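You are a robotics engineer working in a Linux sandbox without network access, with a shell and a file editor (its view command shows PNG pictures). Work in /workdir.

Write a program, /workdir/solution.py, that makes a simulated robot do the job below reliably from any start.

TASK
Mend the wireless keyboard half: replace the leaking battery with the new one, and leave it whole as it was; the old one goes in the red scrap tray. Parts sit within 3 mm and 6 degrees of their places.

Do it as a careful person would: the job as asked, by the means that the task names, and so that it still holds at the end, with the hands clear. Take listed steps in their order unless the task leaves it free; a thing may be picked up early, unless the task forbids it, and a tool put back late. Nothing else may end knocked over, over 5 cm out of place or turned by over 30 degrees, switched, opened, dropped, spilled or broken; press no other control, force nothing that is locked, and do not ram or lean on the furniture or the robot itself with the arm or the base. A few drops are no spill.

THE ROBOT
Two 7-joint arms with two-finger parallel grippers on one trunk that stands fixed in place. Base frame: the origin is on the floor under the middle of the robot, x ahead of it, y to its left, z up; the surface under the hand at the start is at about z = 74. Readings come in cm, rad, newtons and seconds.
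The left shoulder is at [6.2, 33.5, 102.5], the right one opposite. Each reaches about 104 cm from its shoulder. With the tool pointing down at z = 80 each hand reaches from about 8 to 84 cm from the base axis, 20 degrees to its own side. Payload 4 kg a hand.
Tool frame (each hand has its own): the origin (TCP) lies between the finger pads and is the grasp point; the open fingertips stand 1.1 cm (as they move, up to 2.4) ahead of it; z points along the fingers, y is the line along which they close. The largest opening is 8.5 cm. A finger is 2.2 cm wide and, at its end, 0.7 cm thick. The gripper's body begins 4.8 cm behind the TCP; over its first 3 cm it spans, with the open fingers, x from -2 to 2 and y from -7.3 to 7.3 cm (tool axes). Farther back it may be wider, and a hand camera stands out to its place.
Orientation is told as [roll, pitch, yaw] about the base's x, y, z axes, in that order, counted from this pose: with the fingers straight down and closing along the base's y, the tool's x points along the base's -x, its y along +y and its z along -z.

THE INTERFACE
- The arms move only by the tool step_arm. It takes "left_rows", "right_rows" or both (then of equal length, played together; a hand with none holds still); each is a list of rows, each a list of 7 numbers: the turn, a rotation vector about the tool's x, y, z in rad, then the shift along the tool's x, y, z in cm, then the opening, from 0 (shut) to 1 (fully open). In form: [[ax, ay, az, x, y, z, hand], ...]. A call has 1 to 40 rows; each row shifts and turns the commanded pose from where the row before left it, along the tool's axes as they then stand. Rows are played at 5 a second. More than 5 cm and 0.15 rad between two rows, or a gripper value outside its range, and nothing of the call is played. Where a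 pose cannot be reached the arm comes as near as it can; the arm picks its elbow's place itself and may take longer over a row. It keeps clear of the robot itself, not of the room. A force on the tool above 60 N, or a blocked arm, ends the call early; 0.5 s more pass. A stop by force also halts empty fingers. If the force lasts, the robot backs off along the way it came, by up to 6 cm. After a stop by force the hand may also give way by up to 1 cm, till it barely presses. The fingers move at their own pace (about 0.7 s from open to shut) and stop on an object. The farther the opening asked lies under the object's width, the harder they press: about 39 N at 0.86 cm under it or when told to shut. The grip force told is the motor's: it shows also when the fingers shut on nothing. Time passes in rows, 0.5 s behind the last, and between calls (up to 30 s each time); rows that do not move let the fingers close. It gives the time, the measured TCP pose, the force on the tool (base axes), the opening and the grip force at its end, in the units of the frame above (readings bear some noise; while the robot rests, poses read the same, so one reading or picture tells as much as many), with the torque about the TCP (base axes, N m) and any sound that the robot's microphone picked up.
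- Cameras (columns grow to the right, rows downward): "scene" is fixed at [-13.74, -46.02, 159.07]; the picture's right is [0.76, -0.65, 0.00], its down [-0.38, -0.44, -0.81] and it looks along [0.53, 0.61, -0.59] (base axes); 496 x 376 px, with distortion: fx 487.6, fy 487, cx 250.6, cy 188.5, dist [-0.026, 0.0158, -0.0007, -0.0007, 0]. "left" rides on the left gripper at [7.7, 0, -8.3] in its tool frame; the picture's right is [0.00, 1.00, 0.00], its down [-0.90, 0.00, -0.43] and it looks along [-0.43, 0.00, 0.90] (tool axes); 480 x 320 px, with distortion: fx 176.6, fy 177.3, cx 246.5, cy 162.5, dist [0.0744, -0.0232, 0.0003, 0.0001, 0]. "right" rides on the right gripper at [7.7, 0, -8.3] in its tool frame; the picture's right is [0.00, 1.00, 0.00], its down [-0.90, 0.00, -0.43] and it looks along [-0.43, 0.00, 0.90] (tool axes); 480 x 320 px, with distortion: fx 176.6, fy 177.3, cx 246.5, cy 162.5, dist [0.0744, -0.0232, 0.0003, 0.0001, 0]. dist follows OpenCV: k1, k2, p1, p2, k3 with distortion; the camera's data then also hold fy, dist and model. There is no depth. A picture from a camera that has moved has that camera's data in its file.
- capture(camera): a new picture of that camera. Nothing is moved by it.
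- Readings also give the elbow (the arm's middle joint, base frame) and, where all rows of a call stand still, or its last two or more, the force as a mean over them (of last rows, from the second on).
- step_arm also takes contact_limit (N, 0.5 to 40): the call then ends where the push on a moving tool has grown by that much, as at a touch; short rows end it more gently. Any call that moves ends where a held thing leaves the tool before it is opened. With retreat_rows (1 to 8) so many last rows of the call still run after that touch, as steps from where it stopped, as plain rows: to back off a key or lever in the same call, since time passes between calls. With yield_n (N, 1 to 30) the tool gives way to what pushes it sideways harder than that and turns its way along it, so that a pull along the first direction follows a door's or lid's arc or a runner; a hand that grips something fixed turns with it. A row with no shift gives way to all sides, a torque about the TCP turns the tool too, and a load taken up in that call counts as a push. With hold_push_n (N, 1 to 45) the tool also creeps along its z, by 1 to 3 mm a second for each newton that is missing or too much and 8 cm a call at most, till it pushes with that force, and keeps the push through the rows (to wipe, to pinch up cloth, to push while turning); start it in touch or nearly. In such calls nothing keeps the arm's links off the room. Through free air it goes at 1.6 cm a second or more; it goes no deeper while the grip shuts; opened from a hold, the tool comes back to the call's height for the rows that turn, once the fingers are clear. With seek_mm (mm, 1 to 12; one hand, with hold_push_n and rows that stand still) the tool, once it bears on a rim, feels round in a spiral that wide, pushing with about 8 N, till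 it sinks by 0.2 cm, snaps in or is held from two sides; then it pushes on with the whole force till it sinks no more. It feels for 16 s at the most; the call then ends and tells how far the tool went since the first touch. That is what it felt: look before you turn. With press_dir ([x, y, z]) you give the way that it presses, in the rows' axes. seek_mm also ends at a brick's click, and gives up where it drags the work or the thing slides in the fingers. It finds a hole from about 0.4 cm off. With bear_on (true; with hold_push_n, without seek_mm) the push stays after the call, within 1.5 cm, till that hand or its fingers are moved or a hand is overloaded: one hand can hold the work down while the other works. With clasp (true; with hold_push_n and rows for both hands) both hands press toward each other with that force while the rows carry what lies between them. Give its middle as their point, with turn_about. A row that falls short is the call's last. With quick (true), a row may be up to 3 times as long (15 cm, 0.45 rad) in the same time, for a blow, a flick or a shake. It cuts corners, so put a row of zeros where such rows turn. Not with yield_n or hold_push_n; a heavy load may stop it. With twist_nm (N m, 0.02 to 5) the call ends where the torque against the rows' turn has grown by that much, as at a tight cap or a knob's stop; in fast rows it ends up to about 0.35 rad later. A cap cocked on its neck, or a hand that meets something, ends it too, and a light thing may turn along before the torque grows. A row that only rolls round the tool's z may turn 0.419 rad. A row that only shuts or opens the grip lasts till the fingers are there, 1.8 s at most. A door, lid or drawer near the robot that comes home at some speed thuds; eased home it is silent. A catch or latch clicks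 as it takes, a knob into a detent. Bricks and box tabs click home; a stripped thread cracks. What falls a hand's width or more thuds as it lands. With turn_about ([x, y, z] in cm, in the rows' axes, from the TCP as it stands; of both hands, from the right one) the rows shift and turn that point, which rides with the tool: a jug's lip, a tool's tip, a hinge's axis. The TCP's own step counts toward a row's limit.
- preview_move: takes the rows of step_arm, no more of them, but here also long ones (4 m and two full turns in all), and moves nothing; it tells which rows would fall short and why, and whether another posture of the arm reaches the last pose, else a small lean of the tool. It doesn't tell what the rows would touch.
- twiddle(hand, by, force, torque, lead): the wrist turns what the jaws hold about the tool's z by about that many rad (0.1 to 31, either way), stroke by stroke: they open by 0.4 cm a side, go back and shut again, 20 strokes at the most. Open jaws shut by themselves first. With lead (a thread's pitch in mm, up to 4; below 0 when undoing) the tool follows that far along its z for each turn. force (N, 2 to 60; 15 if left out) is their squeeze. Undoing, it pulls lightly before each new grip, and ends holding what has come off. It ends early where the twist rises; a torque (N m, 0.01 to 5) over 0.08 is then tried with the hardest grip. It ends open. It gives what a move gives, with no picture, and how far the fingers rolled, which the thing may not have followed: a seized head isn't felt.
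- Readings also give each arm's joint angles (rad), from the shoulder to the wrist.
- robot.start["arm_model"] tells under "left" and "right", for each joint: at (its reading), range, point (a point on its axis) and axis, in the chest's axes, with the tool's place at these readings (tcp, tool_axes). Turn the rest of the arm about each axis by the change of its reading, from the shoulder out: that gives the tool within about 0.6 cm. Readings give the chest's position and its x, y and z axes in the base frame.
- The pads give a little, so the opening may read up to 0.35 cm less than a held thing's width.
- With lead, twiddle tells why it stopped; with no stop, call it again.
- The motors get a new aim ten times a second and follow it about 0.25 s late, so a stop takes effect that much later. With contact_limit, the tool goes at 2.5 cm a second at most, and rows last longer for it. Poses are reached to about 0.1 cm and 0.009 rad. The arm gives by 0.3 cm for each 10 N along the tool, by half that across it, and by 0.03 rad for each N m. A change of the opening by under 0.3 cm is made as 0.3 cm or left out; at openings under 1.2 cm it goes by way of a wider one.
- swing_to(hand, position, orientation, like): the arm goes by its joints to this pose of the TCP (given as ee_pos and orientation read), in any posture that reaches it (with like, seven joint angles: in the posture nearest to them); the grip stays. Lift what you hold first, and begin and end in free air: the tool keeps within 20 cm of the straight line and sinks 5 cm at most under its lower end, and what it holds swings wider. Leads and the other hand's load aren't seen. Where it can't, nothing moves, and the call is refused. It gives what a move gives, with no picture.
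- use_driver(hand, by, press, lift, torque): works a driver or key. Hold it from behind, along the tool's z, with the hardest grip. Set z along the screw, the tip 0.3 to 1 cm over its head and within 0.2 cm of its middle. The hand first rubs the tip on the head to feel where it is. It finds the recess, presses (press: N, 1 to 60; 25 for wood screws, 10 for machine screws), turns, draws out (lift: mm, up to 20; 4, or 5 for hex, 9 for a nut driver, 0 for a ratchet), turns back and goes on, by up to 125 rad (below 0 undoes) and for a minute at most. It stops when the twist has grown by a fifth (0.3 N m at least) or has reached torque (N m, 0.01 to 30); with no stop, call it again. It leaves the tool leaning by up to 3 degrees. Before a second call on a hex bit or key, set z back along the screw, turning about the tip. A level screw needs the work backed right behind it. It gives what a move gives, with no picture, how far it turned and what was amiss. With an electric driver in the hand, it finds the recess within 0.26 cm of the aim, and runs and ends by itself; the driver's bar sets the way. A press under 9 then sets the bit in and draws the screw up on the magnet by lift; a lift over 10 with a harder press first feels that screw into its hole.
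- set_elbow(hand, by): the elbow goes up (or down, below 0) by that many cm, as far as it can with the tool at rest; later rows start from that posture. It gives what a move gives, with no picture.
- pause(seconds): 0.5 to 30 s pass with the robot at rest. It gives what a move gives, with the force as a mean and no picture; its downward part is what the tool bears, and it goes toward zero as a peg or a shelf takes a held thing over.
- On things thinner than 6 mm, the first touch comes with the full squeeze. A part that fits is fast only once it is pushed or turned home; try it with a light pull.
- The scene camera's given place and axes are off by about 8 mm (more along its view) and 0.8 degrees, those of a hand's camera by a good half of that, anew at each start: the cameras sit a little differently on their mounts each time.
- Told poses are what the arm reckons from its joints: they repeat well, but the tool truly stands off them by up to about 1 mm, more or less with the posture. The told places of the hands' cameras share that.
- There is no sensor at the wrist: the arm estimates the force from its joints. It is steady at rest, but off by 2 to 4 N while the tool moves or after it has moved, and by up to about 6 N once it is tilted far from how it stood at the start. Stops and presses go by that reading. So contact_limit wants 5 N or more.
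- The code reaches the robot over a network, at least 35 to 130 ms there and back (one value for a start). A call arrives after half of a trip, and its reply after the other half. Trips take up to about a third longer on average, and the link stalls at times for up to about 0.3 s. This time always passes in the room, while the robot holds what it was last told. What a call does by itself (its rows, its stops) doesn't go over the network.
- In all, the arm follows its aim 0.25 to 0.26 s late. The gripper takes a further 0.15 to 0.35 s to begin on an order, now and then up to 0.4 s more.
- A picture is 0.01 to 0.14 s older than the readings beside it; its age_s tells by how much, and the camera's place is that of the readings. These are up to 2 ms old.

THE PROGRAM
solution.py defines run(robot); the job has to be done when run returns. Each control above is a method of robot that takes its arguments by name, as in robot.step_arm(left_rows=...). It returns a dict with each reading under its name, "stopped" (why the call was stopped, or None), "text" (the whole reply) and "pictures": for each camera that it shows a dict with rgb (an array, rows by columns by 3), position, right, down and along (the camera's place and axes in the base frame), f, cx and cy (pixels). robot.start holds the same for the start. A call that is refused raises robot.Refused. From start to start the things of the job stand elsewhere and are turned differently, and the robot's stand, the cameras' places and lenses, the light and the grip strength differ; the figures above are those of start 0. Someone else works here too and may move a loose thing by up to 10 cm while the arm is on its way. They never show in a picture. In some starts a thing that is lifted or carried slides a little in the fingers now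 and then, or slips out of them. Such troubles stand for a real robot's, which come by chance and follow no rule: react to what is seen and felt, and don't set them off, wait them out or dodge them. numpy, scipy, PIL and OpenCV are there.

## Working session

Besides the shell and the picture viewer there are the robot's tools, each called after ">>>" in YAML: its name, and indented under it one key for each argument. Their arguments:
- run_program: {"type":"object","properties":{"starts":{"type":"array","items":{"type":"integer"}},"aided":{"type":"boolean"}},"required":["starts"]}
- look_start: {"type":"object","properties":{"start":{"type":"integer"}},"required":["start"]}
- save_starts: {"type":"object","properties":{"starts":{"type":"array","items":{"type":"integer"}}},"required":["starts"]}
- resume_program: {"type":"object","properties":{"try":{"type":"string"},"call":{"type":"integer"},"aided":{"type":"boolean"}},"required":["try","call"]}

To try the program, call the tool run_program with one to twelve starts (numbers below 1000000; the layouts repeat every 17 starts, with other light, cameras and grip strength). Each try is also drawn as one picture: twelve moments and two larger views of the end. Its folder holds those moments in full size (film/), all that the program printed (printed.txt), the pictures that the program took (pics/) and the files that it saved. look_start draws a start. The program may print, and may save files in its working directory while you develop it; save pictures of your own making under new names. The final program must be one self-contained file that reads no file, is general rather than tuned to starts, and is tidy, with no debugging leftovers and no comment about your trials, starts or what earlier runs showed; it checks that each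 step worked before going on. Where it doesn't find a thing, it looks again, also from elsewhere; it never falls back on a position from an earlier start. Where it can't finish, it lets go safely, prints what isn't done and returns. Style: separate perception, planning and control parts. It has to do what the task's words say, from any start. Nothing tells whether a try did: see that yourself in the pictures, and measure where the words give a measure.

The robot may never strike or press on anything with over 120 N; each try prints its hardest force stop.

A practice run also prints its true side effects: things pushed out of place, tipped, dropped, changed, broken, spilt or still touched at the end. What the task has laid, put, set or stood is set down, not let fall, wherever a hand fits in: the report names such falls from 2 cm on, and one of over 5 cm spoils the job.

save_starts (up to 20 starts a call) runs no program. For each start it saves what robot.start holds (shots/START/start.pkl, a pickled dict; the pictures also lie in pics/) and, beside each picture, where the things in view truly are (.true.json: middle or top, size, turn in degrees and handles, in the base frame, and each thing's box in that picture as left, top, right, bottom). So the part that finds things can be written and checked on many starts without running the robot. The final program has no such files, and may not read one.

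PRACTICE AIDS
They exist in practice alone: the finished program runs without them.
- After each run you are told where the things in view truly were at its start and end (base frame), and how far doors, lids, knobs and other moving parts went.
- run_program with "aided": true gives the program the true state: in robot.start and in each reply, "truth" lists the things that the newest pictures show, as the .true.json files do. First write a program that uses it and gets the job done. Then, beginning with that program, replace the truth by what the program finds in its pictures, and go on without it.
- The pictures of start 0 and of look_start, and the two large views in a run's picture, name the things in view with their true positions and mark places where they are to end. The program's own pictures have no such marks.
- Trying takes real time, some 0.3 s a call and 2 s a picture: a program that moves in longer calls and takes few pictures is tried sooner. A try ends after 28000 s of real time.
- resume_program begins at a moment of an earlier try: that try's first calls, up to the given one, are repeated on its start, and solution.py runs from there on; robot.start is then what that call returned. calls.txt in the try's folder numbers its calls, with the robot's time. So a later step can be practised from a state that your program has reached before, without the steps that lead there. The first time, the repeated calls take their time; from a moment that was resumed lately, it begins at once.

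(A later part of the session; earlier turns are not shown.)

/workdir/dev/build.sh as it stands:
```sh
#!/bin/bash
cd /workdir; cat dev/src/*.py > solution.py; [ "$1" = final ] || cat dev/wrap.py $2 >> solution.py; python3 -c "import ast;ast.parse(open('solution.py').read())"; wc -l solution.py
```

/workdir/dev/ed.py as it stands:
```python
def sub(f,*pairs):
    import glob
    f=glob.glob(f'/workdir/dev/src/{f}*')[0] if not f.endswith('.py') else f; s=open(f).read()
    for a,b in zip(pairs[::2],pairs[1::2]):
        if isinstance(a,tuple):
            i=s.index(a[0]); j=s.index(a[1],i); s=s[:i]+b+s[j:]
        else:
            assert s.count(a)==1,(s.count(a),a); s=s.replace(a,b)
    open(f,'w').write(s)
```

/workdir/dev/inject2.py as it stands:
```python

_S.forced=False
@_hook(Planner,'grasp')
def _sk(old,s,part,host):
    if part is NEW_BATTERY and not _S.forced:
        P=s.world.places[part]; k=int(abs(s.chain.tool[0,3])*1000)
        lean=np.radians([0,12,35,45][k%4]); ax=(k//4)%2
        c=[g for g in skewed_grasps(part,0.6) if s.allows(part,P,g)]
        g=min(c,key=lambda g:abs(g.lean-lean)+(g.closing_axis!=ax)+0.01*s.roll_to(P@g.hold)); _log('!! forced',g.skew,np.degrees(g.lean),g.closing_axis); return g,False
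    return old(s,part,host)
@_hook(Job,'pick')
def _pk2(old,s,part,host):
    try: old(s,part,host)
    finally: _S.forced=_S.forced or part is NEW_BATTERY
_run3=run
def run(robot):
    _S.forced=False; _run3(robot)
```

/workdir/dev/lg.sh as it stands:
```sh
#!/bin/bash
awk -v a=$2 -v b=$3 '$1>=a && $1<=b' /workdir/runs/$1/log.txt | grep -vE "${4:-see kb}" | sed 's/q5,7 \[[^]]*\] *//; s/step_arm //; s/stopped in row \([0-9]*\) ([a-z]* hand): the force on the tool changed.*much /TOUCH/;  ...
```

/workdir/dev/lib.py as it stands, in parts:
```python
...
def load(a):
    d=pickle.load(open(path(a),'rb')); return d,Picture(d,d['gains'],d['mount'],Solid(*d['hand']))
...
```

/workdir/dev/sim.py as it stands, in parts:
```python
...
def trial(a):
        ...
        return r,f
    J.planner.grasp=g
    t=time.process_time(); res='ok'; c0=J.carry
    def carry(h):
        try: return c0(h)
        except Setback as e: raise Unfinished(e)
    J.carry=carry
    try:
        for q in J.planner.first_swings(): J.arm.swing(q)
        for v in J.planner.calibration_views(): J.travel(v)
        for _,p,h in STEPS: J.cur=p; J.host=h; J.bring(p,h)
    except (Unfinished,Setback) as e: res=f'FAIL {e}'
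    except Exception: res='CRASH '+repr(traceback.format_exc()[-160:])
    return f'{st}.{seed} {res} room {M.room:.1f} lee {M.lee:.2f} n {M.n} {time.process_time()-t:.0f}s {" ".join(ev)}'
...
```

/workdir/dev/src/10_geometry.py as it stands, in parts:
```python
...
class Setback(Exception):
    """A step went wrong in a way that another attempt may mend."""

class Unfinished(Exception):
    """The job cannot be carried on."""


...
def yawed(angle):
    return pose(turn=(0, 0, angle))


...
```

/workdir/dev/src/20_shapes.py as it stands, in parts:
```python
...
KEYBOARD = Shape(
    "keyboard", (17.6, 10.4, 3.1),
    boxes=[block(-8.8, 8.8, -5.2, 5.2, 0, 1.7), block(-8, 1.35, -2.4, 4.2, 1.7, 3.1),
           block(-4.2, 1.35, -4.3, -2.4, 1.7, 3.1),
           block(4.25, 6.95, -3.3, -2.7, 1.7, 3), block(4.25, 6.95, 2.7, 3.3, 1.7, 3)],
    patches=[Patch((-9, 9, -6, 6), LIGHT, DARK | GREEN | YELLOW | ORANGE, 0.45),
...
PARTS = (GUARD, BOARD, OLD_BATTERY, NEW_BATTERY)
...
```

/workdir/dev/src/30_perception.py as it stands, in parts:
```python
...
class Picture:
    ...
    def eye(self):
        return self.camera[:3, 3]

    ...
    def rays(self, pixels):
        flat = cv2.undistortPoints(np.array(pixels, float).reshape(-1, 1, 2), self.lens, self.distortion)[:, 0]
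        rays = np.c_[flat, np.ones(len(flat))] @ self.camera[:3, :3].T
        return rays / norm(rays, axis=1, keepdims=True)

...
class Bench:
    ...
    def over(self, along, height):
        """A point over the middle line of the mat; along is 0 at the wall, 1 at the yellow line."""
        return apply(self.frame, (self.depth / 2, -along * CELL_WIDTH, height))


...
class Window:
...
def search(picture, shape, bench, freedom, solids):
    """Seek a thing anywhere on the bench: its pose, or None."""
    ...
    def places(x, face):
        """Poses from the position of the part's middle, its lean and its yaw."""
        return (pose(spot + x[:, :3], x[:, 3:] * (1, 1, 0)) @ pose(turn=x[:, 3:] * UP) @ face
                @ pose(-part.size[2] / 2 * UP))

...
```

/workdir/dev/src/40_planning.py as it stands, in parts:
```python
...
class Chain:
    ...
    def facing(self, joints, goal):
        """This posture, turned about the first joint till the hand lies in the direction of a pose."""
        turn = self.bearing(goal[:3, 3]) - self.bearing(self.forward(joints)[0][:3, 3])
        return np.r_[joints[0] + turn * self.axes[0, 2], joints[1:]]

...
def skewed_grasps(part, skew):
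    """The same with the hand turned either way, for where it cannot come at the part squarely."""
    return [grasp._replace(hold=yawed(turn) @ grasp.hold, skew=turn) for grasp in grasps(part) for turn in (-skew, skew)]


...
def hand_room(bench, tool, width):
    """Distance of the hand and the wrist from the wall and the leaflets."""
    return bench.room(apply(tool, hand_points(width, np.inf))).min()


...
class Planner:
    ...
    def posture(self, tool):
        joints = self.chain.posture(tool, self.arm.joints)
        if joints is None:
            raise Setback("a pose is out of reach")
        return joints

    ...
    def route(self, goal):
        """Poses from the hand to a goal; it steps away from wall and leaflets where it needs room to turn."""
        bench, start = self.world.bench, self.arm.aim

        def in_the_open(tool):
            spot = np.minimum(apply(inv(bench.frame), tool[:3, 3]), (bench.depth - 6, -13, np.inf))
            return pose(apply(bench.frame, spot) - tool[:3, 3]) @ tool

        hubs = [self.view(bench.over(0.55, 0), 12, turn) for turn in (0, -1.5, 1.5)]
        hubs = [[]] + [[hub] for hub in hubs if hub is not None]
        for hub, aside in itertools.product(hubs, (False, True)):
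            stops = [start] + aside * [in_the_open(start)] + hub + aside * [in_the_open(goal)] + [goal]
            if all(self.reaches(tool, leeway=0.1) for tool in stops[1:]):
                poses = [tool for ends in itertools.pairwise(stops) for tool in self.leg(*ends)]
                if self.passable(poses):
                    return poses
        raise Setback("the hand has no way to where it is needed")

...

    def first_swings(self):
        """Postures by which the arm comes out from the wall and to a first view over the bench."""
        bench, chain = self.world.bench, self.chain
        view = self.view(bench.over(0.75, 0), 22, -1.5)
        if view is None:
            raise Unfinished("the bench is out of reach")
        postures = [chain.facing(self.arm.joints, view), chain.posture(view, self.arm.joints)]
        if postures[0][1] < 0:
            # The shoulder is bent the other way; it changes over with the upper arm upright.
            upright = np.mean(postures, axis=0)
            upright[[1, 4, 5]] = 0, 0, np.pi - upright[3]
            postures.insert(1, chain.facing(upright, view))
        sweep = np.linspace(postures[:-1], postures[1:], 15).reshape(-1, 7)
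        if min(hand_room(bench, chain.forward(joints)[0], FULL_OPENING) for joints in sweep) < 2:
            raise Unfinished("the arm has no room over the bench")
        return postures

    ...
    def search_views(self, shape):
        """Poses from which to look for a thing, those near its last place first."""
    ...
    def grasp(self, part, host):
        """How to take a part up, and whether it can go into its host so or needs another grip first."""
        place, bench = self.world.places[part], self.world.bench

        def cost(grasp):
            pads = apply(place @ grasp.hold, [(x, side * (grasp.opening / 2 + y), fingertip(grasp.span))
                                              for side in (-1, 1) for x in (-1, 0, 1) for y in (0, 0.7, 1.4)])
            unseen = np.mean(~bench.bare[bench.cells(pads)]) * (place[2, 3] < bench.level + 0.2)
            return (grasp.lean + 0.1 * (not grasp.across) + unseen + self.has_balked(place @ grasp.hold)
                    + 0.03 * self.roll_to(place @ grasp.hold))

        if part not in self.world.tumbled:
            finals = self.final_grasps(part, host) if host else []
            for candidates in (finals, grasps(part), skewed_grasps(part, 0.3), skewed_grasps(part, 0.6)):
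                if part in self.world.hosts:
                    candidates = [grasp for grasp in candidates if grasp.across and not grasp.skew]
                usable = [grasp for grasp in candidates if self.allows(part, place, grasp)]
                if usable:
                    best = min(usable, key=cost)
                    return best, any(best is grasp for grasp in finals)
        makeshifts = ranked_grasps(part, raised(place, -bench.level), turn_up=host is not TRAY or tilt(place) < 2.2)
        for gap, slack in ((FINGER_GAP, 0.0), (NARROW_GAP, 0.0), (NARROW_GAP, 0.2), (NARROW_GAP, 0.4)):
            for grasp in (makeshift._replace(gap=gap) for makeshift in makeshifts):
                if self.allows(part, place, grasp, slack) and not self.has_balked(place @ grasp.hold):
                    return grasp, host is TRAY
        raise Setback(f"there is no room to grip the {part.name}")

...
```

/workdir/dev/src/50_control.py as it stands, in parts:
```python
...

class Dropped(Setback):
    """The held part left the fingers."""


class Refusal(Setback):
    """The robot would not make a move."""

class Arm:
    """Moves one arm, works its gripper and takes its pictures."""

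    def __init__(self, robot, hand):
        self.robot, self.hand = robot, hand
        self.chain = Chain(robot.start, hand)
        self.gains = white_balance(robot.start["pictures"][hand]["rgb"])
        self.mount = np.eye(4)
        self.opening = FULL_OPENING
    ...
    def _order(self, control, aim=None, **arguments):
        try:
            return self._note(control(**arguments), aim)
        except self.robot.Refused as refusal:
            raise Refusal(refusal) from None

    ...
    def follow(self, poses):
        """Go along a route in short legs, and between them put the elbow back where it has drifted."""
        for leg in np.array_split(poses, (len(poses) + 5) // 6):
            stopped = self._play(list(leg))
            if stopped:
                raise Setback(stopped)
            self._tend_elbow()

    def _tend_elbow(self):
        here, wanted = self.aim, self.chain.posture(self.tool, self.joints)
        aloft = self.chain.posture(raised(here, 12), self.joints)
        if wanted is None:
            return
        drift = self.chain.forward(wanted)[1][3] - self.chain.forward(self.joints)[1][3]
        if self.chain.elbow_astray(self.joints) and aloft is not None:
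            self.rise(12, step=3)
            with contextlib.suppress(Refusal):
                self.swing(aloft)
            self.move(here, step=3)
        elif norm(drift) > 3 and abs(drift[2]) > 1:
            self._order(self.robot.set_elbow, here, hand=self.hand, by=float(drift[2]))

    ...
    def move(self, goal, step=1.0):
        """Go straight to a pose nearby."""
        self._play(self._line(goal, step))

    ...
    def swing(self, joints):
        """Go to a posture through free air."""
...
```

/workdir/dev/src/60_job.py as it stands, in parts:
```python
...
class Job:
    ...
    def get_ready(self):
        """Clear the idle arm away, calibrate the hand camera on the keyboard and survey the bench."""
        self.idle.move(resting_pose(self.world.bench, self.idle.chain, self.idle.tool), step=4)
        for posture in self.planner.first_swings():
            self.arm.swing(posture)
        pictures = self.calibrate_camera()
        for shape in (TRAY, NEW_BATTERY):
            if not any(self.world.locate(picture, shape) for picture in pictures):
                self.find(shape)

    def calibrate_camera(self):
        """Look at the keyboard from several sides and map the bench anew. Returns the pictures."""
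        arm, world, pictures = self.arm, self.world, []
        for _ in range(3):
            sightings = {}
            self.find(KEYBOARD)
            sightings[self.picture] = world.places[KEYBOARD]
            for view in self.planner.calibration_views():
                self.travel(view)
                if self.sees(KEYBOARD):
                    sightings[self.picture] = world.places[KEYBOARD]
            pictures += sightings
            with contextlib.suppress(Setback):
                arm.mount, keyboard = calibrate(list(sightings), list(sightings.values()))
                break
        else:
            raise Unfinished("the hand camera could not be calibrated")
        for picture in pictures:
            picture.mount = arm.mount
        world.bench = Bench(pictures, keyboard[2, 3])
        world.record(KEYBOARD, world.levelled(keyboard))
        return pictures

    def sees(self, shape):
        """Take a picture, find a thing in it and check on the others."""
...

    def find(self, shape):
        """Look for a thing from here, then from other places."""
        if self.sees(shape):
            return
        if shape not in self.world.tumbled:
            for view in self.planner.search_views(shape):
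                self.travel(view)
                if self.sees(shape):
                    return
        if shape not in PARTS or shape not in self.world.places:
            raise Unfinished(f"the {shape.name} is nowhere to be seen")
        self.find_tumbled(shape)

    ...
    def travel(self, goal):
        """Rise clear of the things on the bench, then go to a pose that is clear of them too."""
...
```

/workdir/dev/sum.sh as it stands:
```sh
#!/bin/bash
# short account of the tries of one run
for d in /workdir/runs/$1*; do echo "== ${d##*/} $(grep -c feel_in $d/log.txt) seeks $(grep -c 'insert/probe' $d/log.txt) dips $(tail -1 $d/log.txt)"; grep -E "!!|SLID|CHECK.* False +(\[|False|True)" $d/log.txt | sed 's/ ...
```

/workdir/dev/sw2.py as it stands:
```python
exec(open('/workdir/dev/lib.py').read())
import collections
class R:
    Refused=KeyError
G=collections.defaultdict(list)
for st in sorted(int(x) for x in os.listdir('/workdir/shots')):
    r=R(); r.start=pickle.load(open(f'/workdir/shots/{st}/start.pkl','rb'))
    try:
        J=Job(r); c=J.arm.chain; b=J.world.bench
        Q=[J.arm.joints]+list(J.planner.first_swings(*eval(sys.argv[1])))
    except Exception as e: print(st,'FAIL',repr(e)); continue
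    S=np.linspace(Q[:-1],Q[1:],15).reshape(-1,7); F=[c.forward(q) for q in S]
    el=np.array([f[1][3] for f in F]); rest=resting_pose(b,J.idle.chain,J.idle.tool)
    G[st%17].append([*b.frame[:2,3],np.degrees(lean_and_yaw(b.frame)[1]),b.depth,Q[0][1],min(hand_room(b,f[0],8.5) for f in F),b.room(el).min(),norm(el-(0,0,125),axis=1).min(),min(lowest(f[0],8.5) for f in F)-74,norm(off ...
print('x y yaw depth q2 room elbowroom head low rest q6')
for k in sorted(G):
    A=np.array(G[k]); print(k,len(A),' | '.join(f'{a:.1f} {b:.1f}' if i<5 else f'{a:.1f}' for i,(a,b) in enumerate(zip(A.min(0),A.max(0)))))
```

```bash
cd /workdir/dev && export OMP_NUM_THREADS=1 OPENBLAS_NUM_THREADS=1; python3 - <<'E'
from ed import sub
sub('40',
('    def first_swings','        if postures[0][1] < 0:'),
'''    def first_swings(self, along, bend):
        """Postures by which the arm comes out from the wall and to a first view over the bench.

        The shoulder bends no more than this on the way, so that the elbow passes over the robot's head.
        """
        bench, chain, joints = self.world.bench, self.chain, self.arm.joints.copy()
        view = self.view(bench.over(along, 0), 22, -1.5)
        if view is None:
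            raise Setback("the bench is out of reach")
        joints[1] = max(joints[1], -bend)
        postures = [chain.facing(joints, view), chain.posture(view, self.arm.joints)]
''',
'raise Unfinished("the arm has no room over the bench")','raise Setback("the arm has no room over the bench")',
'skewed_grasps(part, 0.3), skewed_grasps(part, 0.6)','skewed_grasps(part, 0.25), skewed_grasps(part, 0.45)')
sub('60',
'''        for posture in self.planner.first_swings():
            self.arm.swing(posture)
''','''        self.come_out()
''',
'''    def calibrate_camera(self):''','''    def come_out(self):
        """Swing the arm out over the bench, by another way if one is barred."""
        for along, bend in itertools.product((0.75, 0.6, 0.9), (0.45, 0.2)):
            with contextlib.suppress(Setback):
                for posture in self.planner.first_swings(along, bend):
                    self.arm.swing(posture)
                return
        raise Unfinished("the arm has no way out over the bench")

    def calibrate_camera(self):''')
for f in ('sim.py','sim2.py'): sub(f,"for q in J.planner.first_swings(): J.arm.swing(q)","J.come_out()")
sub('sw2.py',"min(hand_room(b,f[0],8.5) for f in F)","min(hand_room(b,f[0],8.5) for f in F[1:])-min(hand_room(b,F[0][0],8.5),5)")
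E
timeout 550 python3 sw2.py '(0.75,0.45)' | cut -d'|' -f5-
```

```text
x y yaw depth q2 room elbowroom head low rest q6
 -0.7 0.4 | 1.2 | 13.6 | 21.1 | 20.9 | 0.9 | 1.3
 -0.7 0.2 | 1.4 | 15.6 | 17.8 | 20.9 | 0.9 | 1.3
 -0.6 0.4 | 1.2 | 13.9 | 21.3 | 20.9 | 0.9 | 1.3
 -0.0 0.2 | 1.2 | 19.1 | 27.3 | 20.9 | 0.9 | 1.2
 -0.8 -0.3 | 1.6 | 13.6 | 13.6 | 20.2 | 0.9 | 1.3
 0.5 0.7 | 17.7 | 52.1 | 28.1 | 18.7 | 0.3 | 1.3
 -0.4 0.5 | 1.3 | 14.9 | 22.2 | 20.9 | 0.9 | 1.2
 -0.8 -0.3 | 1.0 | 13.4 | 16.2 | 20.1 | 0.9 | 1.2
 -0.6 0.4 | 1.2 | 14.6 | 21.3 | 20.9 | 0.9 | 1.4
 -0.3 0.2 | 1.4 | 18.9 | 24.4 | 20.9 | 0.9 | 1.2
 -0.0 0.4 | 1.5 | 21.1 | 28.2 | 20.9 | 0.9 | 1.4
 -0.7 0.4 | 1.2 | 14.8 | 21.4 | 20.9 | 0.9 | 1.3
 0.1 0.3 | 1.5 | 25.0 | 31.3 | 20.9 | 0.9 | 1.4
 0.1 0.4 | 1.7 | 24.7 | 29.0 | 20.9 | 0.9 | 1.2
 -0.6 0.5 | 1.2 | 14.0 | 20.8 | 20.9 | 0.9 | 1.3
 -0.7 0.5 | 1.2 | 14.6 | 20.1 | 20.9 | 0.9 | 1.4
 -0.6 0.6 | 1.2 | 15.1 | 20.6 | 20.9 | 0.9 | 1.3
```

```bash
cd /workdir/dev && python3 - <<'E'
from ed import sub
sub('10','''class Unfinished(Exception):''','''class Barred(Setback):
    """The arm cannot make a move."""


class Dropped(Setback):
    """The held part left the fingers."""


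class Unfinished(Exception):''')
sub('50',('class Dropped','class Arm'),'',
'raise Refusal(refusal)','raise Barred(refusal)','suppress(Refusal)','suppress(Barred)',
'''                raise Setback(stopped)
            self._tend''','''                raise Barred(stopped)
            self._tend''',
'''        if stopped:
            raise Setback(stopped)''','''        if stopped:
            raise Barred(stopped)''')
sub('40','Setback("a pose is out','Barred("a pose is out','Setback("the hand has no way','Barred("the hand has no way',
'Setback("the bench is out','Barred("the bench is out','Setback("the arm has no room','Barred("the arm has no room')
sub('60','''            with contextlib.suppress(Setback):
                for posture''','''            with contextlib.suppress(Barred):
                for posture''',
'''                self.travel(view)
                if self.sees(KEYBOARD):''','''                if self.sees_from(view, KEYBOARD):''',
('        if shape not in self.world.tumbled:\n            for view','        if shape not in PARTS'),
'''        if shape not in self.world.tumbled:
            if any(self.sees_from(view, shape) for view in self.planner.search_views(shape)):
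                return
''',
'''                self.travel(view)
                self.sees(None)
''','''                self.sees_from(view, None)
''',
'''    def find(self, shape):''','''    def sees_from(self, view, shape):
        """The same from another pose, or from as near to it as the hand gets."""
        with contextlib.suppress(Barred):
            self.travel(view)
        return self.sees(shape)

    def find(self, shape):''')
sub('inject2.py','skewed_grasps(part,0.6)','skewed_grasps(part,0.45)')
E
./build.sh x dev/inject2.py; cd ..; dev/lg.sh 026_start125 92 97 "see kb" 200
```

```text
1925 solution.py
 92 155 pick/grip/probe [61.58 40.99 78.2] 131 F [0.5 2.3 0.1] w 6.19 
 93 155 see new err [ 0.09 0.28 0.05 -0. 0. 0.56] tilt 0 0.1s
 94 157 pick/grip/probe [61.49 40.99 77.02] 131 F [1.7 2.4 0.4] w 6.19 
 95 157 !! MOVED new [61.7 40.9 74.5] 75.0 -> [61.7 40.0 74.5] 50.0 0
 95 159 pick/grip/set_opening [61.78 41.1 77.63] 131 F [0.9 1.7 0.0] w 0.0 stopped in row 2 (left hand): the held thing left the tool; the comman 
 96 161 bring/pick/set_opening [61.78 41.09 77.62] 131 F [1.3 0.6 -0.7] w 6.23 
 96 161 !! Setback the fingers could not get hold of the new battery
 96 161 grasp new lean 12 axis 1 stance 0 tool 12 gap 0.65 final False
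 97 163 travel/rise/move [61.78 41.04 82.71] 131 F [1.3 0.9 -0.6] w 6.23 
```

>>> run_program:
  starts: [126,125,127,1007]
  aided: true

```text
start 126: the program ran to its end; ended at 280 s after 201 calls; force stops 0; side effects: none; picture: runs/032_start126/film.png
truly, at the start (base frame, cm): wireless keyboard half middle [37.6, 24.4, 75.5], turned -91.0 degrees; new battery middle [48.5, 31.8, 74.5], turned 107.0 degrees; controller guard middle [37.6, 18.8, 77.1], turned -91.0 degrees; red scrap tray top [45.0, 5.0, 74.4], turned -90.0 degrees; red scrap tray middle [45.0, 5.0, 75.2], turned -90.0 degrees; macro pad board middle [36.8, -17.0, 76.4], turned -89.0 degrees; board rest middle [41.5, -17.0, 74.7], turned -90.0 degrees; four-key switch plate middle [46.2, -17.0, 75.7], turned -91.0 degrees; battery leaflet middle [63.7, 22.5, 87.3], turned -90.0 degrees
truly, at the end (base frame, cm): wireless keyboard half middle [37.7, 24.4, 75.5], turned -91.0 degrees; controller guard middle [37.6, 18.8, 77.1], turned -91.0 degrees; leaking battery middle [44.8, 5.1, 74.9], turned -90.0 degrees; red scrap tray top [45.0, 5.0, 74.4], turned -90.0 degrees; macro pad leaflet middle [63.7, -35.5, 87.3], turned -90.0 degrees; red scrap tray middle [45.0, 5.0, 75.2], turned -90.0 degrees; battery leaflet middle [63.7, 22.5, 87.3], turned -90.0 degrees; macro pad base middle [45.0, -37.5, 75.7], turned -90.0 degrees; four-key switch plate middle [46.2, -17.0, 75.7], turned -91.0 degrees; board rest middle [41.5, -17.0, 74.7], turned -90.0 degrees; macro pad board middle [36.8, -17.0, 76.4], turned -89.0 degrees
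The battery is replaced and the keyboard is whole.

start 125: the program ran to its end; ended at 312 s after 215 calls; force stops 0; side effects: none; picture: runs/032_start125/film.png
truly, at the start (base frame, cm): wireless keyboard half middle [57.8, 22.8, 75.5], turned -67.0 degrees; new battery middle [61.7, 40.9, 74.5], turned 75.0 degrees; controller guard middle [60.0, 17.6, 77.1], turned -67.0 degrees; red scrap tray top [60.0, 5.0, 74.4], turned -90.0 degrees; macro pad board middle [51.8, -17.0, 76.4], turned -89.0 degrees; red scrap tray middle [60.0, 5.0, 75.2], turned -90.0 degrees; board rest middle [56.5, -17.0, 74.7], turned -90.0 degrees; four-key switch plate middle [61.2, -17.0, 75.7], turned -91.0 degrees; battery leaflet middle [78.1, 22.8, 87.3], turned -90.0 degrees
truly, at the end (base frame, cm): wireless keyboard half middle [57.8, 22.8, 75.5], turned -67.0 degrees; controller guard middle [60.0, 17.6, 77.1], turned -67.0 degrees; leaking battery middle [59.8, 5.2, 74.9], turned -90.0 degrees; red scrap tray top [60.0, 5.0, 74.4], turned -90.0 degrees; battery leaflet middle [78.1, 22.8, 87.3], turned -90.0 degrees; red scrap tray middle [60.0, 5.0, 75.2], turned -90.0 degrees; macro pad base middle [60.0, -37.5, 75.7], turned -90.0 degrees; macro pad leaflet middle [78.7, -35.5, 87.3], turned -90.0 degrees; macro pad board middle [51.8, -17.0, 76.4], turned -89.0 degrees; four-key switch plate middle [61.2, -17.0, 75.7], turned -91.0 degrees; board rest middle [56.5, -17.0, 74.7], turned -90.0 degrees
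The battery is replaced and the keyboard is whole.

start 127: the program ran to its end; ended at 340 s after 247 calls; force stops 0; side effects: none; picture: runs/032_start127/film.png
truly, at the start (base frame, cm): wireless keyboard half middle [55.0, 23.9, 75.5], turned -80.0 degrees; new battery middle [45.5, 41.6, 74.5], turned 88.0 degrees; controller guard middle [56.0, 18.4, 77.1], turned -80.0 degrees; red scrap tray top [60.0, 5.0, 74.4], turned -90.0 degrees; macro pad board middle [51.8, -17.0, 76.4], turned -89.0 degrees; red scrap tray middle [60.0, 5.0, 75.2], turned -90.0 degrees; board rest middle [56.5, -17.0, 74.7], turned -90.0 degrees; four-key switch plate middle [61.2, -17.0, 75.7], turned -91.0 degrees
truly, at the end (base frame, cm): wireless keyboard half middle [55.0, 23.9, 75.5], turned -79.0 degrees; controller guard middle [56.0, 18.4, 77.1], turned -79.0 degrees; leaking battery middle [59.7, 5.1, 74.9], turned -90.0 degrees; red scrap tray top [60.0, 5.0, 74.4], turned -90.0 degrees; red scrap tray middle [60.0, 5.0, 75.2], turned -90.0 degrees; battery leaflet middle [78.0, 23.7, 87.3], turned -92.0 degrees; macro pad base middle [60.0, -37.5, 75.7], turned -90.0 degrees; macro pad board middle [51.8, -17.0, 76.4], turned -89.0 degrees; macro pad leaflet middle [78.7, -35.5, 87.3], turned -90.0 degrees; board rest middle [56.5, -17.0, 74.7], turned -90.0 degrees; four-key switch plate middle [61.2, -17.0, 75.7], turned -91.0 degrees
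The battery is replaced and the keyboard is whole.

start 1007: the program ran to its end; ended at 361 s after 237 calls; force stops 0; side effects: none; picture: runs/032_start1007/film.png
truly, at the start (base frame, cm): wireless keyboard half middle [36.4, 25.1, 75.5], turned -79.0 degrees; new battery middle [47.5, 21.1, 74.5], turned -5.0 degrees; controller guard middle [37.5, 19.6, 77.1], turned -79.0 degrees; red scrap tray top [45.0, 5.0, 74.4], turned -90.0 degrees; red scrap tray middle [45.0, 5.0, 75.2], turned -90.0 degrees; macro pad board middle [36.8, -17.0, 76.4], turned -89.0 degrees; board rest middle [41.5, -17.0, 74.7], turned -90.0 degrees; battery leaflet middle [63.6, 20.0, 87.3], turned -90.0 degrees; four-key switch plate middle [46.2, -17.0, 75.7], turned -91.0 degrees
truly, at the end (base frame, cm): wireless keyboard half middle [36.4, 25.1, 75.5], turned -79.0 degrees; controller guard middle [37.5, 19.6, 77.1], turned -79.0 degrees; leaking battery middle [44.8, 5.0, 74.9], turned -91.0 degrees; red scrap tray top [45.0, 5.0, 74.4], turned -90.0 degrees; macro pad leaflet middle [63.7, -35.5, 87.3], turned -90.0 degrees; red scrap tray middle [45.0, 5.0, 75.2], turned -90.0 degrees; battery leaflet middle [63.6, 20.0, 87.3], turned -90.0 degrees; macro pad base middle [45.0, -37.5, 75.7], turned -90.0 degrees; four-key switch plate middle [46.2, -17.0, 75.7], turned -91.0 degrees; board rest middle [41.5, -17.0, 74.7], turned -90.0 degrees; macro pad board middle [36.8, -17.0, 76.4], turned -89.0 degrees
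The battery is replaced and the keyboard is whole.
```

```bash
cd /workdir && dev/sum.sh 027 8 150 | grep -v "CHECK new kb False"; for s in 126 125 127 1007; do grep -A22 "forced" runs/027_start$s/log.txt | grep -E "hold new|grip/set_op" | head -2 | cut -c1-150; done
```

```text
== 027*  seeks  dips grep: /workdir/runs/027*/log.txt: No such file or directory
grep: /workdir/runs/027*/log.txt: No such file or directory
tail: cannot open '/workdir/runs/027*/log.txt' for reading: No such file or directory
grep: /workdir/runs/027*/log.txt: No such file or directory
grep: runs/027_start126/log.txt: No such file or directory
grep: runs/027_start125/log.txt: No such file or directory
grep: runs/027_start127/log.txt: No such file or directory
grep: runs/027_start1007/log.txt: No such file or directory
```

```bash
cd /workdir && dev/sum.sh 032 8 150 | grep -v "CHECK new kb False"; for s in 126 125 127 1007; do grep -A22 "forced" runs/032_start$s/log.txt | grep -E "hold new|grip/set_op" | head -2 | cut -c1-150; done; grep -h "CHECK new kb" runs/025*/log.txt runs/032*/log.txt | cut -c1-140 | head -30
```

```text
== 032_start1007 0 seeks 6 dips 237   361 END cpu 43
 80 127 !! forced -0.45 24.000000000000004 1
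 98 155 !! Dropped a part slipped out of the fingers
131 201 !! TUMBLED new [-0.08 0.01 0.08] tilt 0 true 0 7s
136 214 !! MOVED board [45.2 13.7 74.7] -79.0 -> [42.7 12.1 74.7] -77.0 0
181 292 CHECK board kb False [ 6.54 7.54 -2.62 -0. 0. 0.51] [ 6.46 7.54 -2.6 0. 0. 0.51] False
== 032_start125 0 seeks 6 dips 215   312 END cpu 30
 88 147 !! forced -0.45 12.000000000000002 0
100 164 hold new [ 0.1 -0.05 -0.42 0.81 -1.37 4.76] SLID
143 230 hold new [-0.2 -0.05 0.25 -0.81 -0.6 0.21] SLID
== 032_start126 0 seeks 7 dips 201   280 END cpu 19
 84 133 !! forced -0.45 0.0 1
 96 152 !! Setback the fingers could not get hold of the new battery
119 184 hold new [-0.08 0.04 0.26 1.45 -0.46 0.83] SLID
== 032_start127 0 seeks 9 dips 247   340 END cpu 23
 87 133 !! forced 0.45 35.0 1
 99 151 !! Dropped a part slipped out of the fingers
113 168 !! TUMBLED new [ 0.09 -0.02 0.06] tilt 0 true 0 6s
167 250 hold new [ 0.08 0.04 -0.28 -0.7 -0.23 0.17] SLID
 95   151      step_arm pick/grip/set_opening [48.5, 31.84, 76.6] -99 F [-2.6, 2.2, 2.9] w 5.29 q5,7 [-0.93 -0.58]  ['head pan, tilt: [0.422, 1.014]']
106   166      step_arm pick/grip/set_opening [48.62, 31.78, 76.7] -163 F [-2.9, 2.4, 0.8] w 3.0 q5,7 [-0.84  0.45]  ['head pan, tilt: [0.422, 1.014]'
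 98   162      step_arm pick/grip/set_opening [61.68, 41.04, 77.24] 140 F [0.4, 2.0, 3.4] w 3.08 q5,7 [-0.32  1.  ]  
100   164   hold new [ 0.1  -0.05 -0.42  0.81 -1.37  4.76] err [-0.    0.6  -0.4   0.8  -1.4  -0.22] tilt 1  SLID
 98   150      step_arm pick/grip/set_opening [45.77, 41.0, 77.11] 114 F [-0.8, -2.3, 7.0] w 4.85 q5,7 [0.08 0.99]  
 97   154      step_arm pick/grip/set_opening [47.82, 20.88, 77.19] -30 F [2.1, 0.4, 6.1] w 4.79 q5,7 [-0.46 -2.54]  ['head pan, tilt: [0.286, 1.058]'
200   313 CHECK new kb True [-0.02 -0.05 -0.02  0.    0.   -0.01] [-0.09 -0.01  0.    0.    0.   -0.  ] False
200   313 CHECK new kb True [-0.02 -0.05 -0.02  0.    0.   -0.01] [-0.09 -0.01  0.    0.    0.   -0.  ] False
114   175 CHECK new kb True [-0.01 -0.05  0.03  0.   -0.   -0.  ] [-0.01 -0.03  0.    0.    0.   -0.  ] False
114   175 CHECK new kb True [-0.01 -0.05  0.03  0.   -0.   -0.  ] [-0.01 -0.03  0.    0.    0.   -0.  ] False
115   187 CHECK new kb True [ 0.05 -0.03 -0.02 -0.    0.   -0.01] [-0.02 -0.02  0.    0.    0.   -0.02] False
115   187 CHECK new kb True [ 0.05 -0.03 -0.02 -0.    0.   -0.01] [-0.02 -0.02  0.    0.    0.   -0.02] False
133   216 CHECK new kb True [ 0.04 -0.08  0.03 -0.   -0.    0.  ] [ 0.04 -0.11  0.    0.    0.   -0.  ] False
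133   216 CHECK new kb True [ 0.04 -0.08  0.03 -0.   -0.    0.  ] [ 0.04 -0.11  0.    0.    0.   -0.  ] False
100   148 CHECK new kb False [-19.54  -2.26  -1.78  -0.    -0.     1.74] [-19.45  -2.26  -1.7    0.     0.     1.75] False
100   148 CHECK new kb False [-19.54  -2.26  -1.78  -0.    -0.     1.74] [-19.45  -2.26  -1.7    0.     0.     1.75] False
157   230 CHECK new kb True [-0.03 -0.07 -0.   -0.   -0.    0.01] [-0.01 -0.07  0.    0.    0.   -0.  ] False
157   230 CHECK new kb True [-0.03 -0.07 -0.   -0.   -0.    0.01] [-0.01 -0.07  0.    0.    0.   -0.  ] False
131   185 CHECK new kb True [-0.02  0.05 -0.02  0.    0.   -0.01] [-0.05  0.    0.    0.    0.   -0.02] False
131   185 CHECK new kb True [-0.02  0.05 -0.02  0.    0.   -0.01] [-0.05  0.    0.    0.    0.   -0.02] False
113   173 CHECK new kb False [-20.14   5.3   -1.71  -0.    -0.    -0.4 ] [-20.11   5.33  -1.7    0.     0.    -0.4 ] False
113   173 CHECK new kb False [-20.14   5.3   -1.71  -0.    -0.    -0.4 ] [-20.11   5.33  -1.7    0.     0.    -0.4 ] False
141   208 CHECK new kb True [ 0.03  0.04  0.01 -0.    0.    0.01] [0.03 0.03 0.   0.   0.   0.  ] False
141   208 CHECK new kb True [ 0.03  0.04  0.01 -0.    0.    0.01] [0.03 0.03 0.   0.   0.   0.  ] False
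104   158 CHECK new kb False [ 7.11  9.13 -1.57 -0.   -0.01 -0.81] [-18.54   8.54  -1.7    0.     0.     0.75] False
104   158 CHECK new kb False [ 7.11  9.13 -1.57 -0.   -0.01 -0.81] [-18.54   8.54  -1.7    0.     0.     0.75] False
159   246 CHECK new kb False [-17.47   7.66  -1.72  -0.    -0.     0.83] [-17.52   7.71  -1.7    0.     0.     0.84] False
159   246 CHECK new kb False [-17.47   7.66  -1.72  -0.    -0.     0.83] [-17.52   7.71  -1.7    0.     0.     0.84] False
184   279 CHECK new kb True [-0.02 -0.08  0.03 -0.   -0.   -0.01] [-0.01 -0.08  0.    0.    0.    0.  ] False
184   279 CHECK new kb True [-0.02 -0.08  0.03 -0.   -0.   -0.01] [-0.01 -0.08  0.    0.    0.    0.  ] False
103   159 CHECK new kb False [-20.21  -0.36  -1.7   -0.    -0.     1.86] [-20.16  -0.38  -1.7    0.     0.     1.85] False
103   159 CHECK new kb False [-20.21  -0.36  -1.7   -0.    -0.     1.86] [-20.16  -0.38  -1.7    0.     0.     1.85] False
138   201 CHECK new kb True [ 0.05  0.08  0.03 -0.   -0.    0.  ] [ 0.04 -0.01  0.    0.    0.   -0.  ] False
138   201 CHECK new kb True [ 0.05  0.08  0.03 -0.   -0.    0.  ] [ 0.04 -0.01  0.    0.    0.   -0.  ] False
104   161 CHECK new kb False [-15.82  10.23  -1.9    0.     0.01   2.8 ] [-15.65  10.19  -1.7    0.     0.     2.79] False
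104   161 CHECK new kb False [-15.82  10.23  -1.9    0.     0.01   2.8 ] [-15.65  10.19  -1.7    0.     0.     2.79] False
```

```bash
cd /workdir && dev/lg.sh 025_start120 92 130 "see kb|travel" 190; cat dev/w.py
```

```text
 92 143 pick/rise/move [45.48 41.84 80.8] 149 F [0.5 -1.5 -0.9] w 4.39 
 93 143 hold new [-0.06 0.13 0.01 -1.29 0.5 1.53] err [ 0.01 0.03 0.03 -1.29 0.51 1.37] tilt 0 
 96 147 hold new [-0. 0.02 0.04 0.39 0.03 0.72] err [-0.09 0.08 -0. -0.96 0.78 1.98] tilt 0 
 97 149 bring/put/probe [47.95 39.79 78.05] -179 F [0.9 1.4 0.1] w 4.39 
 98 153 bring/put/probe [47.98 39.73 76.73] -179 F [-0.2 -2.2 2.3] w 4.39 stopped in row 15 (left hand): the force on the tool changed by as muc 
 99 154 bring/put/probe [47.99 39.73 76.73] -179 F [-0.3 -2.2 2.4] w 4.39 TOUCH
100 155 put/ease_off/move [47.99 39.73 76.73] -179 F [-0.2 -2.1 2.3] w 4.39 
101 157 put/let_go/set_opening [47.98 39.73 76.73] -179 F [-0.3 0.0 0.0] w 5.69 
102 158 put/let_go/move [47.92 39.68 78.33] -179 F [-1.6 -0.5 -3.0] w 5.69 
103 158 see new err [-0.07 0.06 0.05 -0. -0. -0.14] tilt 0 0.1s
104 158 CHECK new kb False [ 7.11 9.13 -1.57 -0. -0.01 -0.81] [-18.54 8.54 -1.7 0. 0. 0.75] False
104 158 CHECK new - True False
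104 158 CHECK new kb False [ 7.11 9.13 -1.57 -0. -0.01 -0.81] [-18.54 8.54 -1.7 0. 0. 0.75] False
104 158 grasp new lean 0 axis 0 stance 0 tool 0 gap 0.65 final True
118 182 pick/approach/set_opening [45.83 39.75 82.39] 91 F [-0.6 0.4 0.0] w 4.28 
119 182 see new err [-0.08 0.03 0.05 -0. -0. -0.1 ] tilt 0 0.1s
119 182 grasp new lean 0 axis 0 stance 0 tool 0 gap 0.65 final True
120 184 pick/grip/probe [45.83 39.77 77.98] 91 F [0.0 -1.1 -0.1] w 4.28 
121 184 see new err [-0.1 -0.02 0.05 -0. -0. -0.04] tilt 0 0.1s
122 186 pick/grip/probe [45.85 39.7 76.77] 91 F [-0.8 0.3 0.7] w 4.28 
123 188 pick/grip/set_opening [45.85 39.69 76.8] 91 F [-1.0 -0.7 0.9] w 3.01 
124 190 pick/rise/move [45.8 39.64 80.79] 91 F [-1.2 -1.8 -0.5] w 3.01 
125 190 hold new [-0.04 0.02 -0.02 0.57 0.42 0.24] err [-0.1 -0.05 0.03 0.8 0.59 0.26] tilt 0 
126 192 !! Dropped a part slipped out of the fingers
127 193 note_drop/rise/move [46.3 36.58 83.88] 104 F [-2.4 1.0 -2.0] w 0.0 
130 195 see new NOT FOUND loose 0.0s
exec(open('/workdir/dev/lib.py').read())
A=[];B=[]
for a in sys.argv[1:]:
    d,p=load(a); A.append(np.ascontiguousarray(d['rgb'][:,:,::-1])); B.append(tile(p,(240,240),240,480,True)[:320])
save(A+B,len(A))
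```

```bash
cd /workdir && awk '$1>=103 && $1<=120' runs/025_start120/log.txt | grep -E "see" | cut -c1-150; cd dev; python3 w.py 025_start120:103 025_start120:104;  python3 - <<'E'
import glob,re,numpy as np
n=0
for f in sorted(glob.glob('/workdir/runs/02[2-9]*/log.txt')+glob.glob('/workdir/runs/03*/log.txt')):
    for l in open(f):
        m=re.search(r'see (\w+) err \[(.*?)\] tilt (\d+) (loose)?',l)
        if m and not m[4]:
            e=np.array(m[2].split(),float); n+=1
            if np.linalg.norm(e[:2])>1.2 or abs(e[5])>8: print(f[14:-8],re.sub(' +',' ',l.strip())[:110])
print(n)
E
```

```text
103   158   see new err [-0.07  0.06  0.05 -0.   -0.   -0.14] tilt 0  0.1s
103   158   see kb NOT FOUND  1.2s
103   158   see kb NOT FOUND  1.1s
104   158   see kb err [-4.05 -4.28 -0.06  0.03  0.54 89.31] tilt 0  1.0s
119   182   see new err [-0.08  0.03  0.05 -0.   -0.   -0.1 ] tilt 0  0.1s
024_start111 58 91 see board err [-0.53 -0.32 -0.3 -0. -0. -8.82] tilt 26 0.1s
024_start111 71 105 see board err [ -0.58 -0.4 -0.3 0. -0. -11.56] tilt 26 0.1s
025_start120 104 158 see kb err [-4.05 -4.28 -0.06 0.03 0.54 89.31] tilt 0 1.0s
1867
```

View /workdir/dev/m.png

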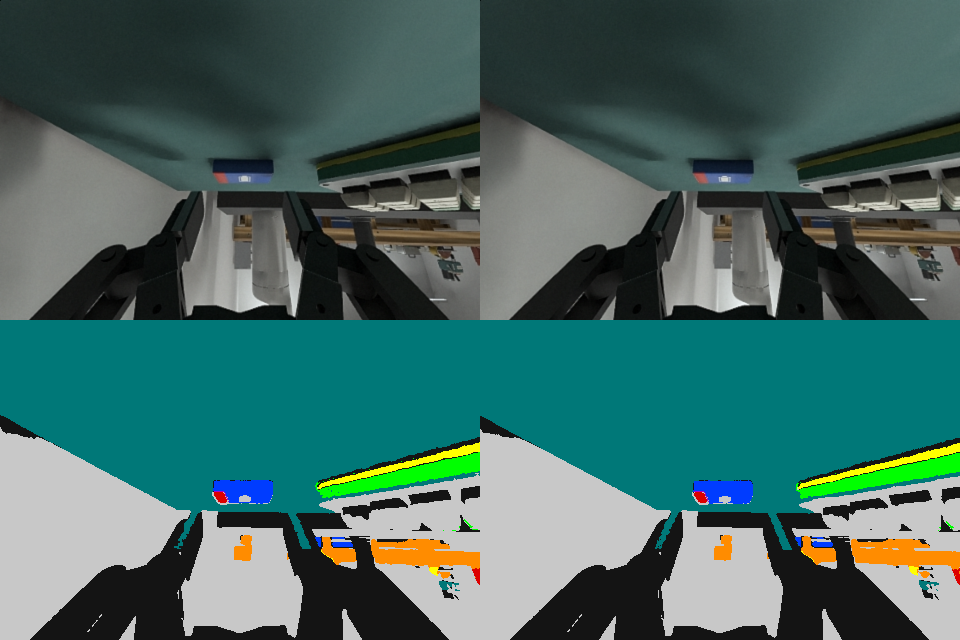

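```bash
cd /workdir/dev && python3 - <<'E'
from ed import sub
sub('30','''        distance = (depth - 0.8 * shape.size[2]) / max(-ray[2], 0.05)
''','''        if -ray[2] < LEAST_DIP:
            continue
        distance = (depth - 0.8 * shape.size[2]) / -ray[2]
''',
'''        ray = picture.rays(centres[blob])[0]
        depth = picture.eye[2] - bench.level
''','''        ray = picture.rays(centres[blob])[0]
''',
'''    found = []
    mask = cv2''','''    found, depth = [], picture.eye[2] - bench.level
    mask = cv2''',
'TUMBLE_REACH = 11.0','LEAST_DIP = 0.3          # a line of sight that falls less than this is too flat to search along\nTUMBLE_REACH = 11.0')
sub('40','# by which the part turns into line as the fingers shut','# a grasp that comes askew only turns the part as the fingers shut',
'''The same with the hand turned either way, for where it cannot come at the part squarely.''','''Grasps that turn a part either way, for where the hand cannot come at it squarely.''')
sub('60','''inv(world.places[part] @ yawed(grasp.skew)) @ arm.tool, skew=0.0)''','''inv(world.places[part]) @ arm.tool)''',
'''return abs(arm.width - grasp.span) < 0.45''','''return abs(arm.width - grasp.span) < 0.45 and not grasp.skew''')
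E
./build.sh x dev/inject2.py
```

```text
1927 solution.py
```

>>> run_program:
  starts: [128,129,130,131]
  aided: true

```text
start 128: the program ran to its end; ended at 403 s after 279 calls; force stops 0; side effects: none; picture: runs/033_start128/film.png
truly, at the start (base frame, cm): wireless keyboard half middle [44.7, 26.9, 75.5], turned -93.0 degrees; new battery middle [48.2, 44.5, 74.5], turned 92.0 degrees; controller guard middle [44.4, 21.3, 77.1], turned -93.0 degrees; red scrap tray top [50.0, 10.0, 74.4], turned -90.0 degrees; red scrap tray middle [50.0, 10.0, 75.2], turned -90.0 degrees; macro pad board middle [41.8, -12.0, 76.4], turned -89.0 degrees; board rest middle [46.5, -12.0, 74.7], turned -90.0 degrees; four-key switch plate middle [51.2, -12.0, 75.7], turned -91.0 degrees; battery leaflet middle [66.3, 28.4, 87.3], turned -89.0 degrees
truly, at the end (base frame, cm): wireless keyboard half middle [44.7, 26.9, 75.5], turned -93.0 degrees; controller guard middle [44.5, 21.3, 77.1], turned -93.0 degrees; leaking battery middle [50.0, 10.1, 74.9], turned -180.0 degrees; red scrap tray top [50.0, 10.0, 74.4], turned -90.0 degrees; red scrap tray middle [50.0, 10.0, 75.2], turned -90.0 degrees; battery leaflet middle [66.3, 28.4, 87.3], turned -89.0 degrees; macro pad leaflet middle [68.7, -30.5, 87.3], turned -90.0 degrees; macro pad base middle [50.0, -32.5, 75.7], turned -90.0 degrees; macro pad board middle [41.8, -12.0, 76.4], turned -89.0 degrees; board rest middle [46.5, -12.0, 74.7], turned -90.0 degrees; four-key switch plate middle [51.2, -12.0, 75.7], turned -91.0 degrees
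The battery is replaced and the keyboard is whole.

start 129: the program ran to its end; ended at 266 s after 191 calls; force stops 0; side effects: none; picture: runs/033_start129/film.png
truly, at the start (base frame, cm): wireless keyboard half middle [48.9, 29.0, 75.5], turned -83.0 degrees; new battery middle [61.4, 24.2, 74.5], turned 145.0 degrees; controller guard middle [49.5, 23.5, 77.1], turned -83.0 degrees; red scrap tray top [60.0, 10.0, 74.4], turned -90.0 degrees; macro pad board middle [51.8, -12.0, 76.4], turned -89.0 degrees; board rest middle [56.5, -12.0, 74.7], turned -90.0 degrees; red scrap tray middle [60.0, 10.0, 75.2], turned -90.0 degrees; four-key switch plate middle [61.2, -12.0, 75.7], turned -91.0 degrees; battery leaflet middle [77.0, 22.9, 87.3], turned -93.0 degrees
truly, at the end (base frame, cm): wireless keyboard half middle [48.9, 29.0, 75.5], turned -83.0 degrees; controller guard middle [49.6, 23.5, 77.1], turned -83.0 degrees; leaking battery middle [60.0, 10.1, 74.9], turned -90.0 degrees; red scrap tray top [60.0, 10.0, 74.4], turned -90.0 degrees; red scrap tray middle [60.0, 10.0, 75.2], turned -90.0 degrees; battery leaflet middle [77.0, 22.9, 87.3], turned -93.0 degrees; macro pad base middle [60.0, -32.5, 75.7], turned -90.0 degrees; macro pad leaflet middle [78.7, -30.5, 87.3], turned -90.0 degrees; macro pad board middle [51.8, -12.0, 76.4], turned -89.0 degrees; four-key switch plate middle [61.2, -12.0, 75.7], turned -91.0 degrees; board rest middle [56.5, -12.0, 74.7], turned -90.0 degrees
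The battery is replaced and the keyboard is whole.

start 130: the program ran to its end; ended at 308 s after 231 calls; force stops 0; side effects: none; picture: runs/033_start130/film.png
truly, at the start (base frame, cm): wireless keyboard half middle [54.1, 21.6, 75.5], turned -100.0 degrees; new battery middle [49.5, 36.1, 74.5], turned 46.0 degrees; controller guard middle [53.1, 16.1, 77.1], turned -100.0 degrees; red scrap tray top [55.0, 5.0, 74.4], turned -90.0 degrees; macro pad board middle [46.8, -17.0, 76.4], turned -89.0 degrees; board rest middle [51.5, -17.0, 74.7], turned -90.0 degrees; red scrap tray middle [55.0, 5.0, 75.2], turned -90.0 degrees; battery leaflet middle [72.2, 21.9, 87.3], turned -90.0 degrees; four-key switch plate middle [56.2, -17.0, 75.7], turned -91.0 degrees
truly, at the end (base frame, cm): wireless keyboard half middle [54.1, 21.6, 75.5], turned -100.0 degrees; controller guard middle [53.2, 16.1, 77.1], turned -100.0 degrees; leaking battery middle [54.8, 5.2, 74.9], turned -90.0 degrees; red scrap tray top [55.0, 5.0, 74.4], turned -90.0 degrees; red scrap tray middle [55.0, 5.0, 75.2], turned -90.0 degrees; battery leaflet middle [72.2, 21.9, 87.3], turned -90.0 degrees; macro pad base middle [55.0, -37.5, 75.7], turned -90.0 degrees; macro pad leaflet middle [73.7, -35.5, 87.3], turned -90.0 degrees; macro pad board middle [46.8, -17.0, 76.4], turned -89.0 degrees; four-key switch plate middle [56.2, -17.0, 75.7], turned -91.0 degrees; board rest middle [51.5, -17.0, 74.7], turned -90.0 degrees
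The battery is replaced and the keyboard is whole.

start 131: the program ran to its end; ended at 255 s after 187 calls; force stops 0; side effects: none; picture: runs/033_start131/film.png
truly, at the start (base frame, cm): wireless keyboard half middle [65.4, 33.7, 75.5], turned -100.0 degrees; new battery middle [64.0, 48.4, 74.5], turned -141.0 degrees; controller guard middle [64.5, 28.2, 77.1], turned -100.0 degrees; red scrap tray top [65.0, 15.0, 74.4], turned -90.0 degrees; macro pad board middle [56.8, -7.0, 76.4], turned -89.0 degrees; board rest middle [61.5, -7.0, 74.7], turned -90.0 degrees; four-key switch plate middle [66.2, -7.0, 75.7], turned -91.0 degrees; red scrap tray middle [65.0, 15.0, 75.2], turned -90.0 degrees
truly, at the end (base frame, cm): wireless keyboard half middle [65.4, 33.7, 75.5], turned -100.0 degrees; controller guard middle [64.5, 28.2, 77.1], turned -100.0 degrees; leaking battery middle [64.9, 15.0, 74.9], turned -91.0 degrees; red scrap tray top [65.0, 15.0, 74.4], turned -90.0 degrees; red scrap tray middle [65.0, 15.0, 75.2], turned -90.0 degrees; battery leaflet middle [83.8, 33.0, 87.3], turned -90.0 degrees; macro pad base middle [65.0, -27.5, 75.7], turned -90.0 degrees; four-key switch plate middle [66.2, -7.0, 75.7], turned -91.0 degrees; board rest middle [61.5, -7.0, 74.7], turned -90.0 degrees; macro pad board middle [56.8, -7.0, 76.4], turned -89.0 degrees; macro pad leaflet middle [83.7, -25.5, 87.3], turned -90.0 degrees
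The battery is replaced and the keyboard is whole.
```

```bash
cd /workdir && dev/sum.sh 033 8 150 | grep -v "CHECK new kb False"; python3 - <<'E'
import glob,pickle
for d in sorted(glob.glob('/workdir/runs/033*')):
    y=[]
    for f in sorted(glob.glob(d+'/p[0-9]*.pkl')):
        t=pickle.load(open(f,'rb'))['truth'].get('new')
        if t and (not y or abs(y[-1]-t['yaw'])>2): y.append(t['yaw'])
    print(d[-8:],y[:3])
E
```

```text
== 033_start128 1 seeks 12 dips 279   403 END cpu 37
 69 109 !! Dropped a part slipped out of the fingers
 96 142 CHECK old - False False
 96 142 !! TUMBLED old [0.07 0.14 0.01] tilt 1 true 0 8s
 96 142 CHECK old tray False False
 96 142 CHECK old - False False
 96 142 CHECK old tray False False
110 169 !! hold unmeasured old [-0. 0. 0. -0. 0. 0.] err [-0.04 0.13 -0.05 -0.41 -0.33 -0.43] tilt 0 seat [-0.1 0.03 2.31 -0.41 -0.13 -0.69] 
115 175 !! hold unmeasured old [-0. 0. 0. -0. 0. 0.] err [ 0. 0.02 -0.1 -0.01 0.25 -0.9 ] tilt 1 
== 033_start129 0 seeks 6 dips 191   266 END cpu 20
 84 134 !! forced -0.45 35.0 1
 96 153 !! Setback the fingers could not get hold of the new battery
== 033_start130 1 seeks 12 dips 231   308 END cpu 17
 38 65 hold guard [ 0. 0.02 -0.54 0.43 0.18 0.47] SLID
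 84 124 !! forced 0.45 35.0 0
 95 141 !! Setback the fingers could not get hold of the new battery
122 177 hold new [-0.28 0.02 -0.47 -1.61 0.05 -0.21] SLID
199 272 !! MOVED guard [44.3 8.5 75.4] -99.0 -> [45.4 2.3 75.4] -95.0 0
200 274 !! Setback the guard has moved
== 033_start131 0 seeks 6 dips 187   255 END cpu 24
 87 141 !! forced 0.45 0.0 0
 94 149 !! MOVED new [64.0 48.4 74.5] -141.0 -> [57.7 48.6 74.5] -132.0 0
 95 152 !! Setback the new battery has moved
start128 [92.0, 100.0, -93.0]
start129 [145.0, -83.0]
start130 [46.0, 60.0, -99.0]
start131 [-141.0, -132.0, -100.0]
```

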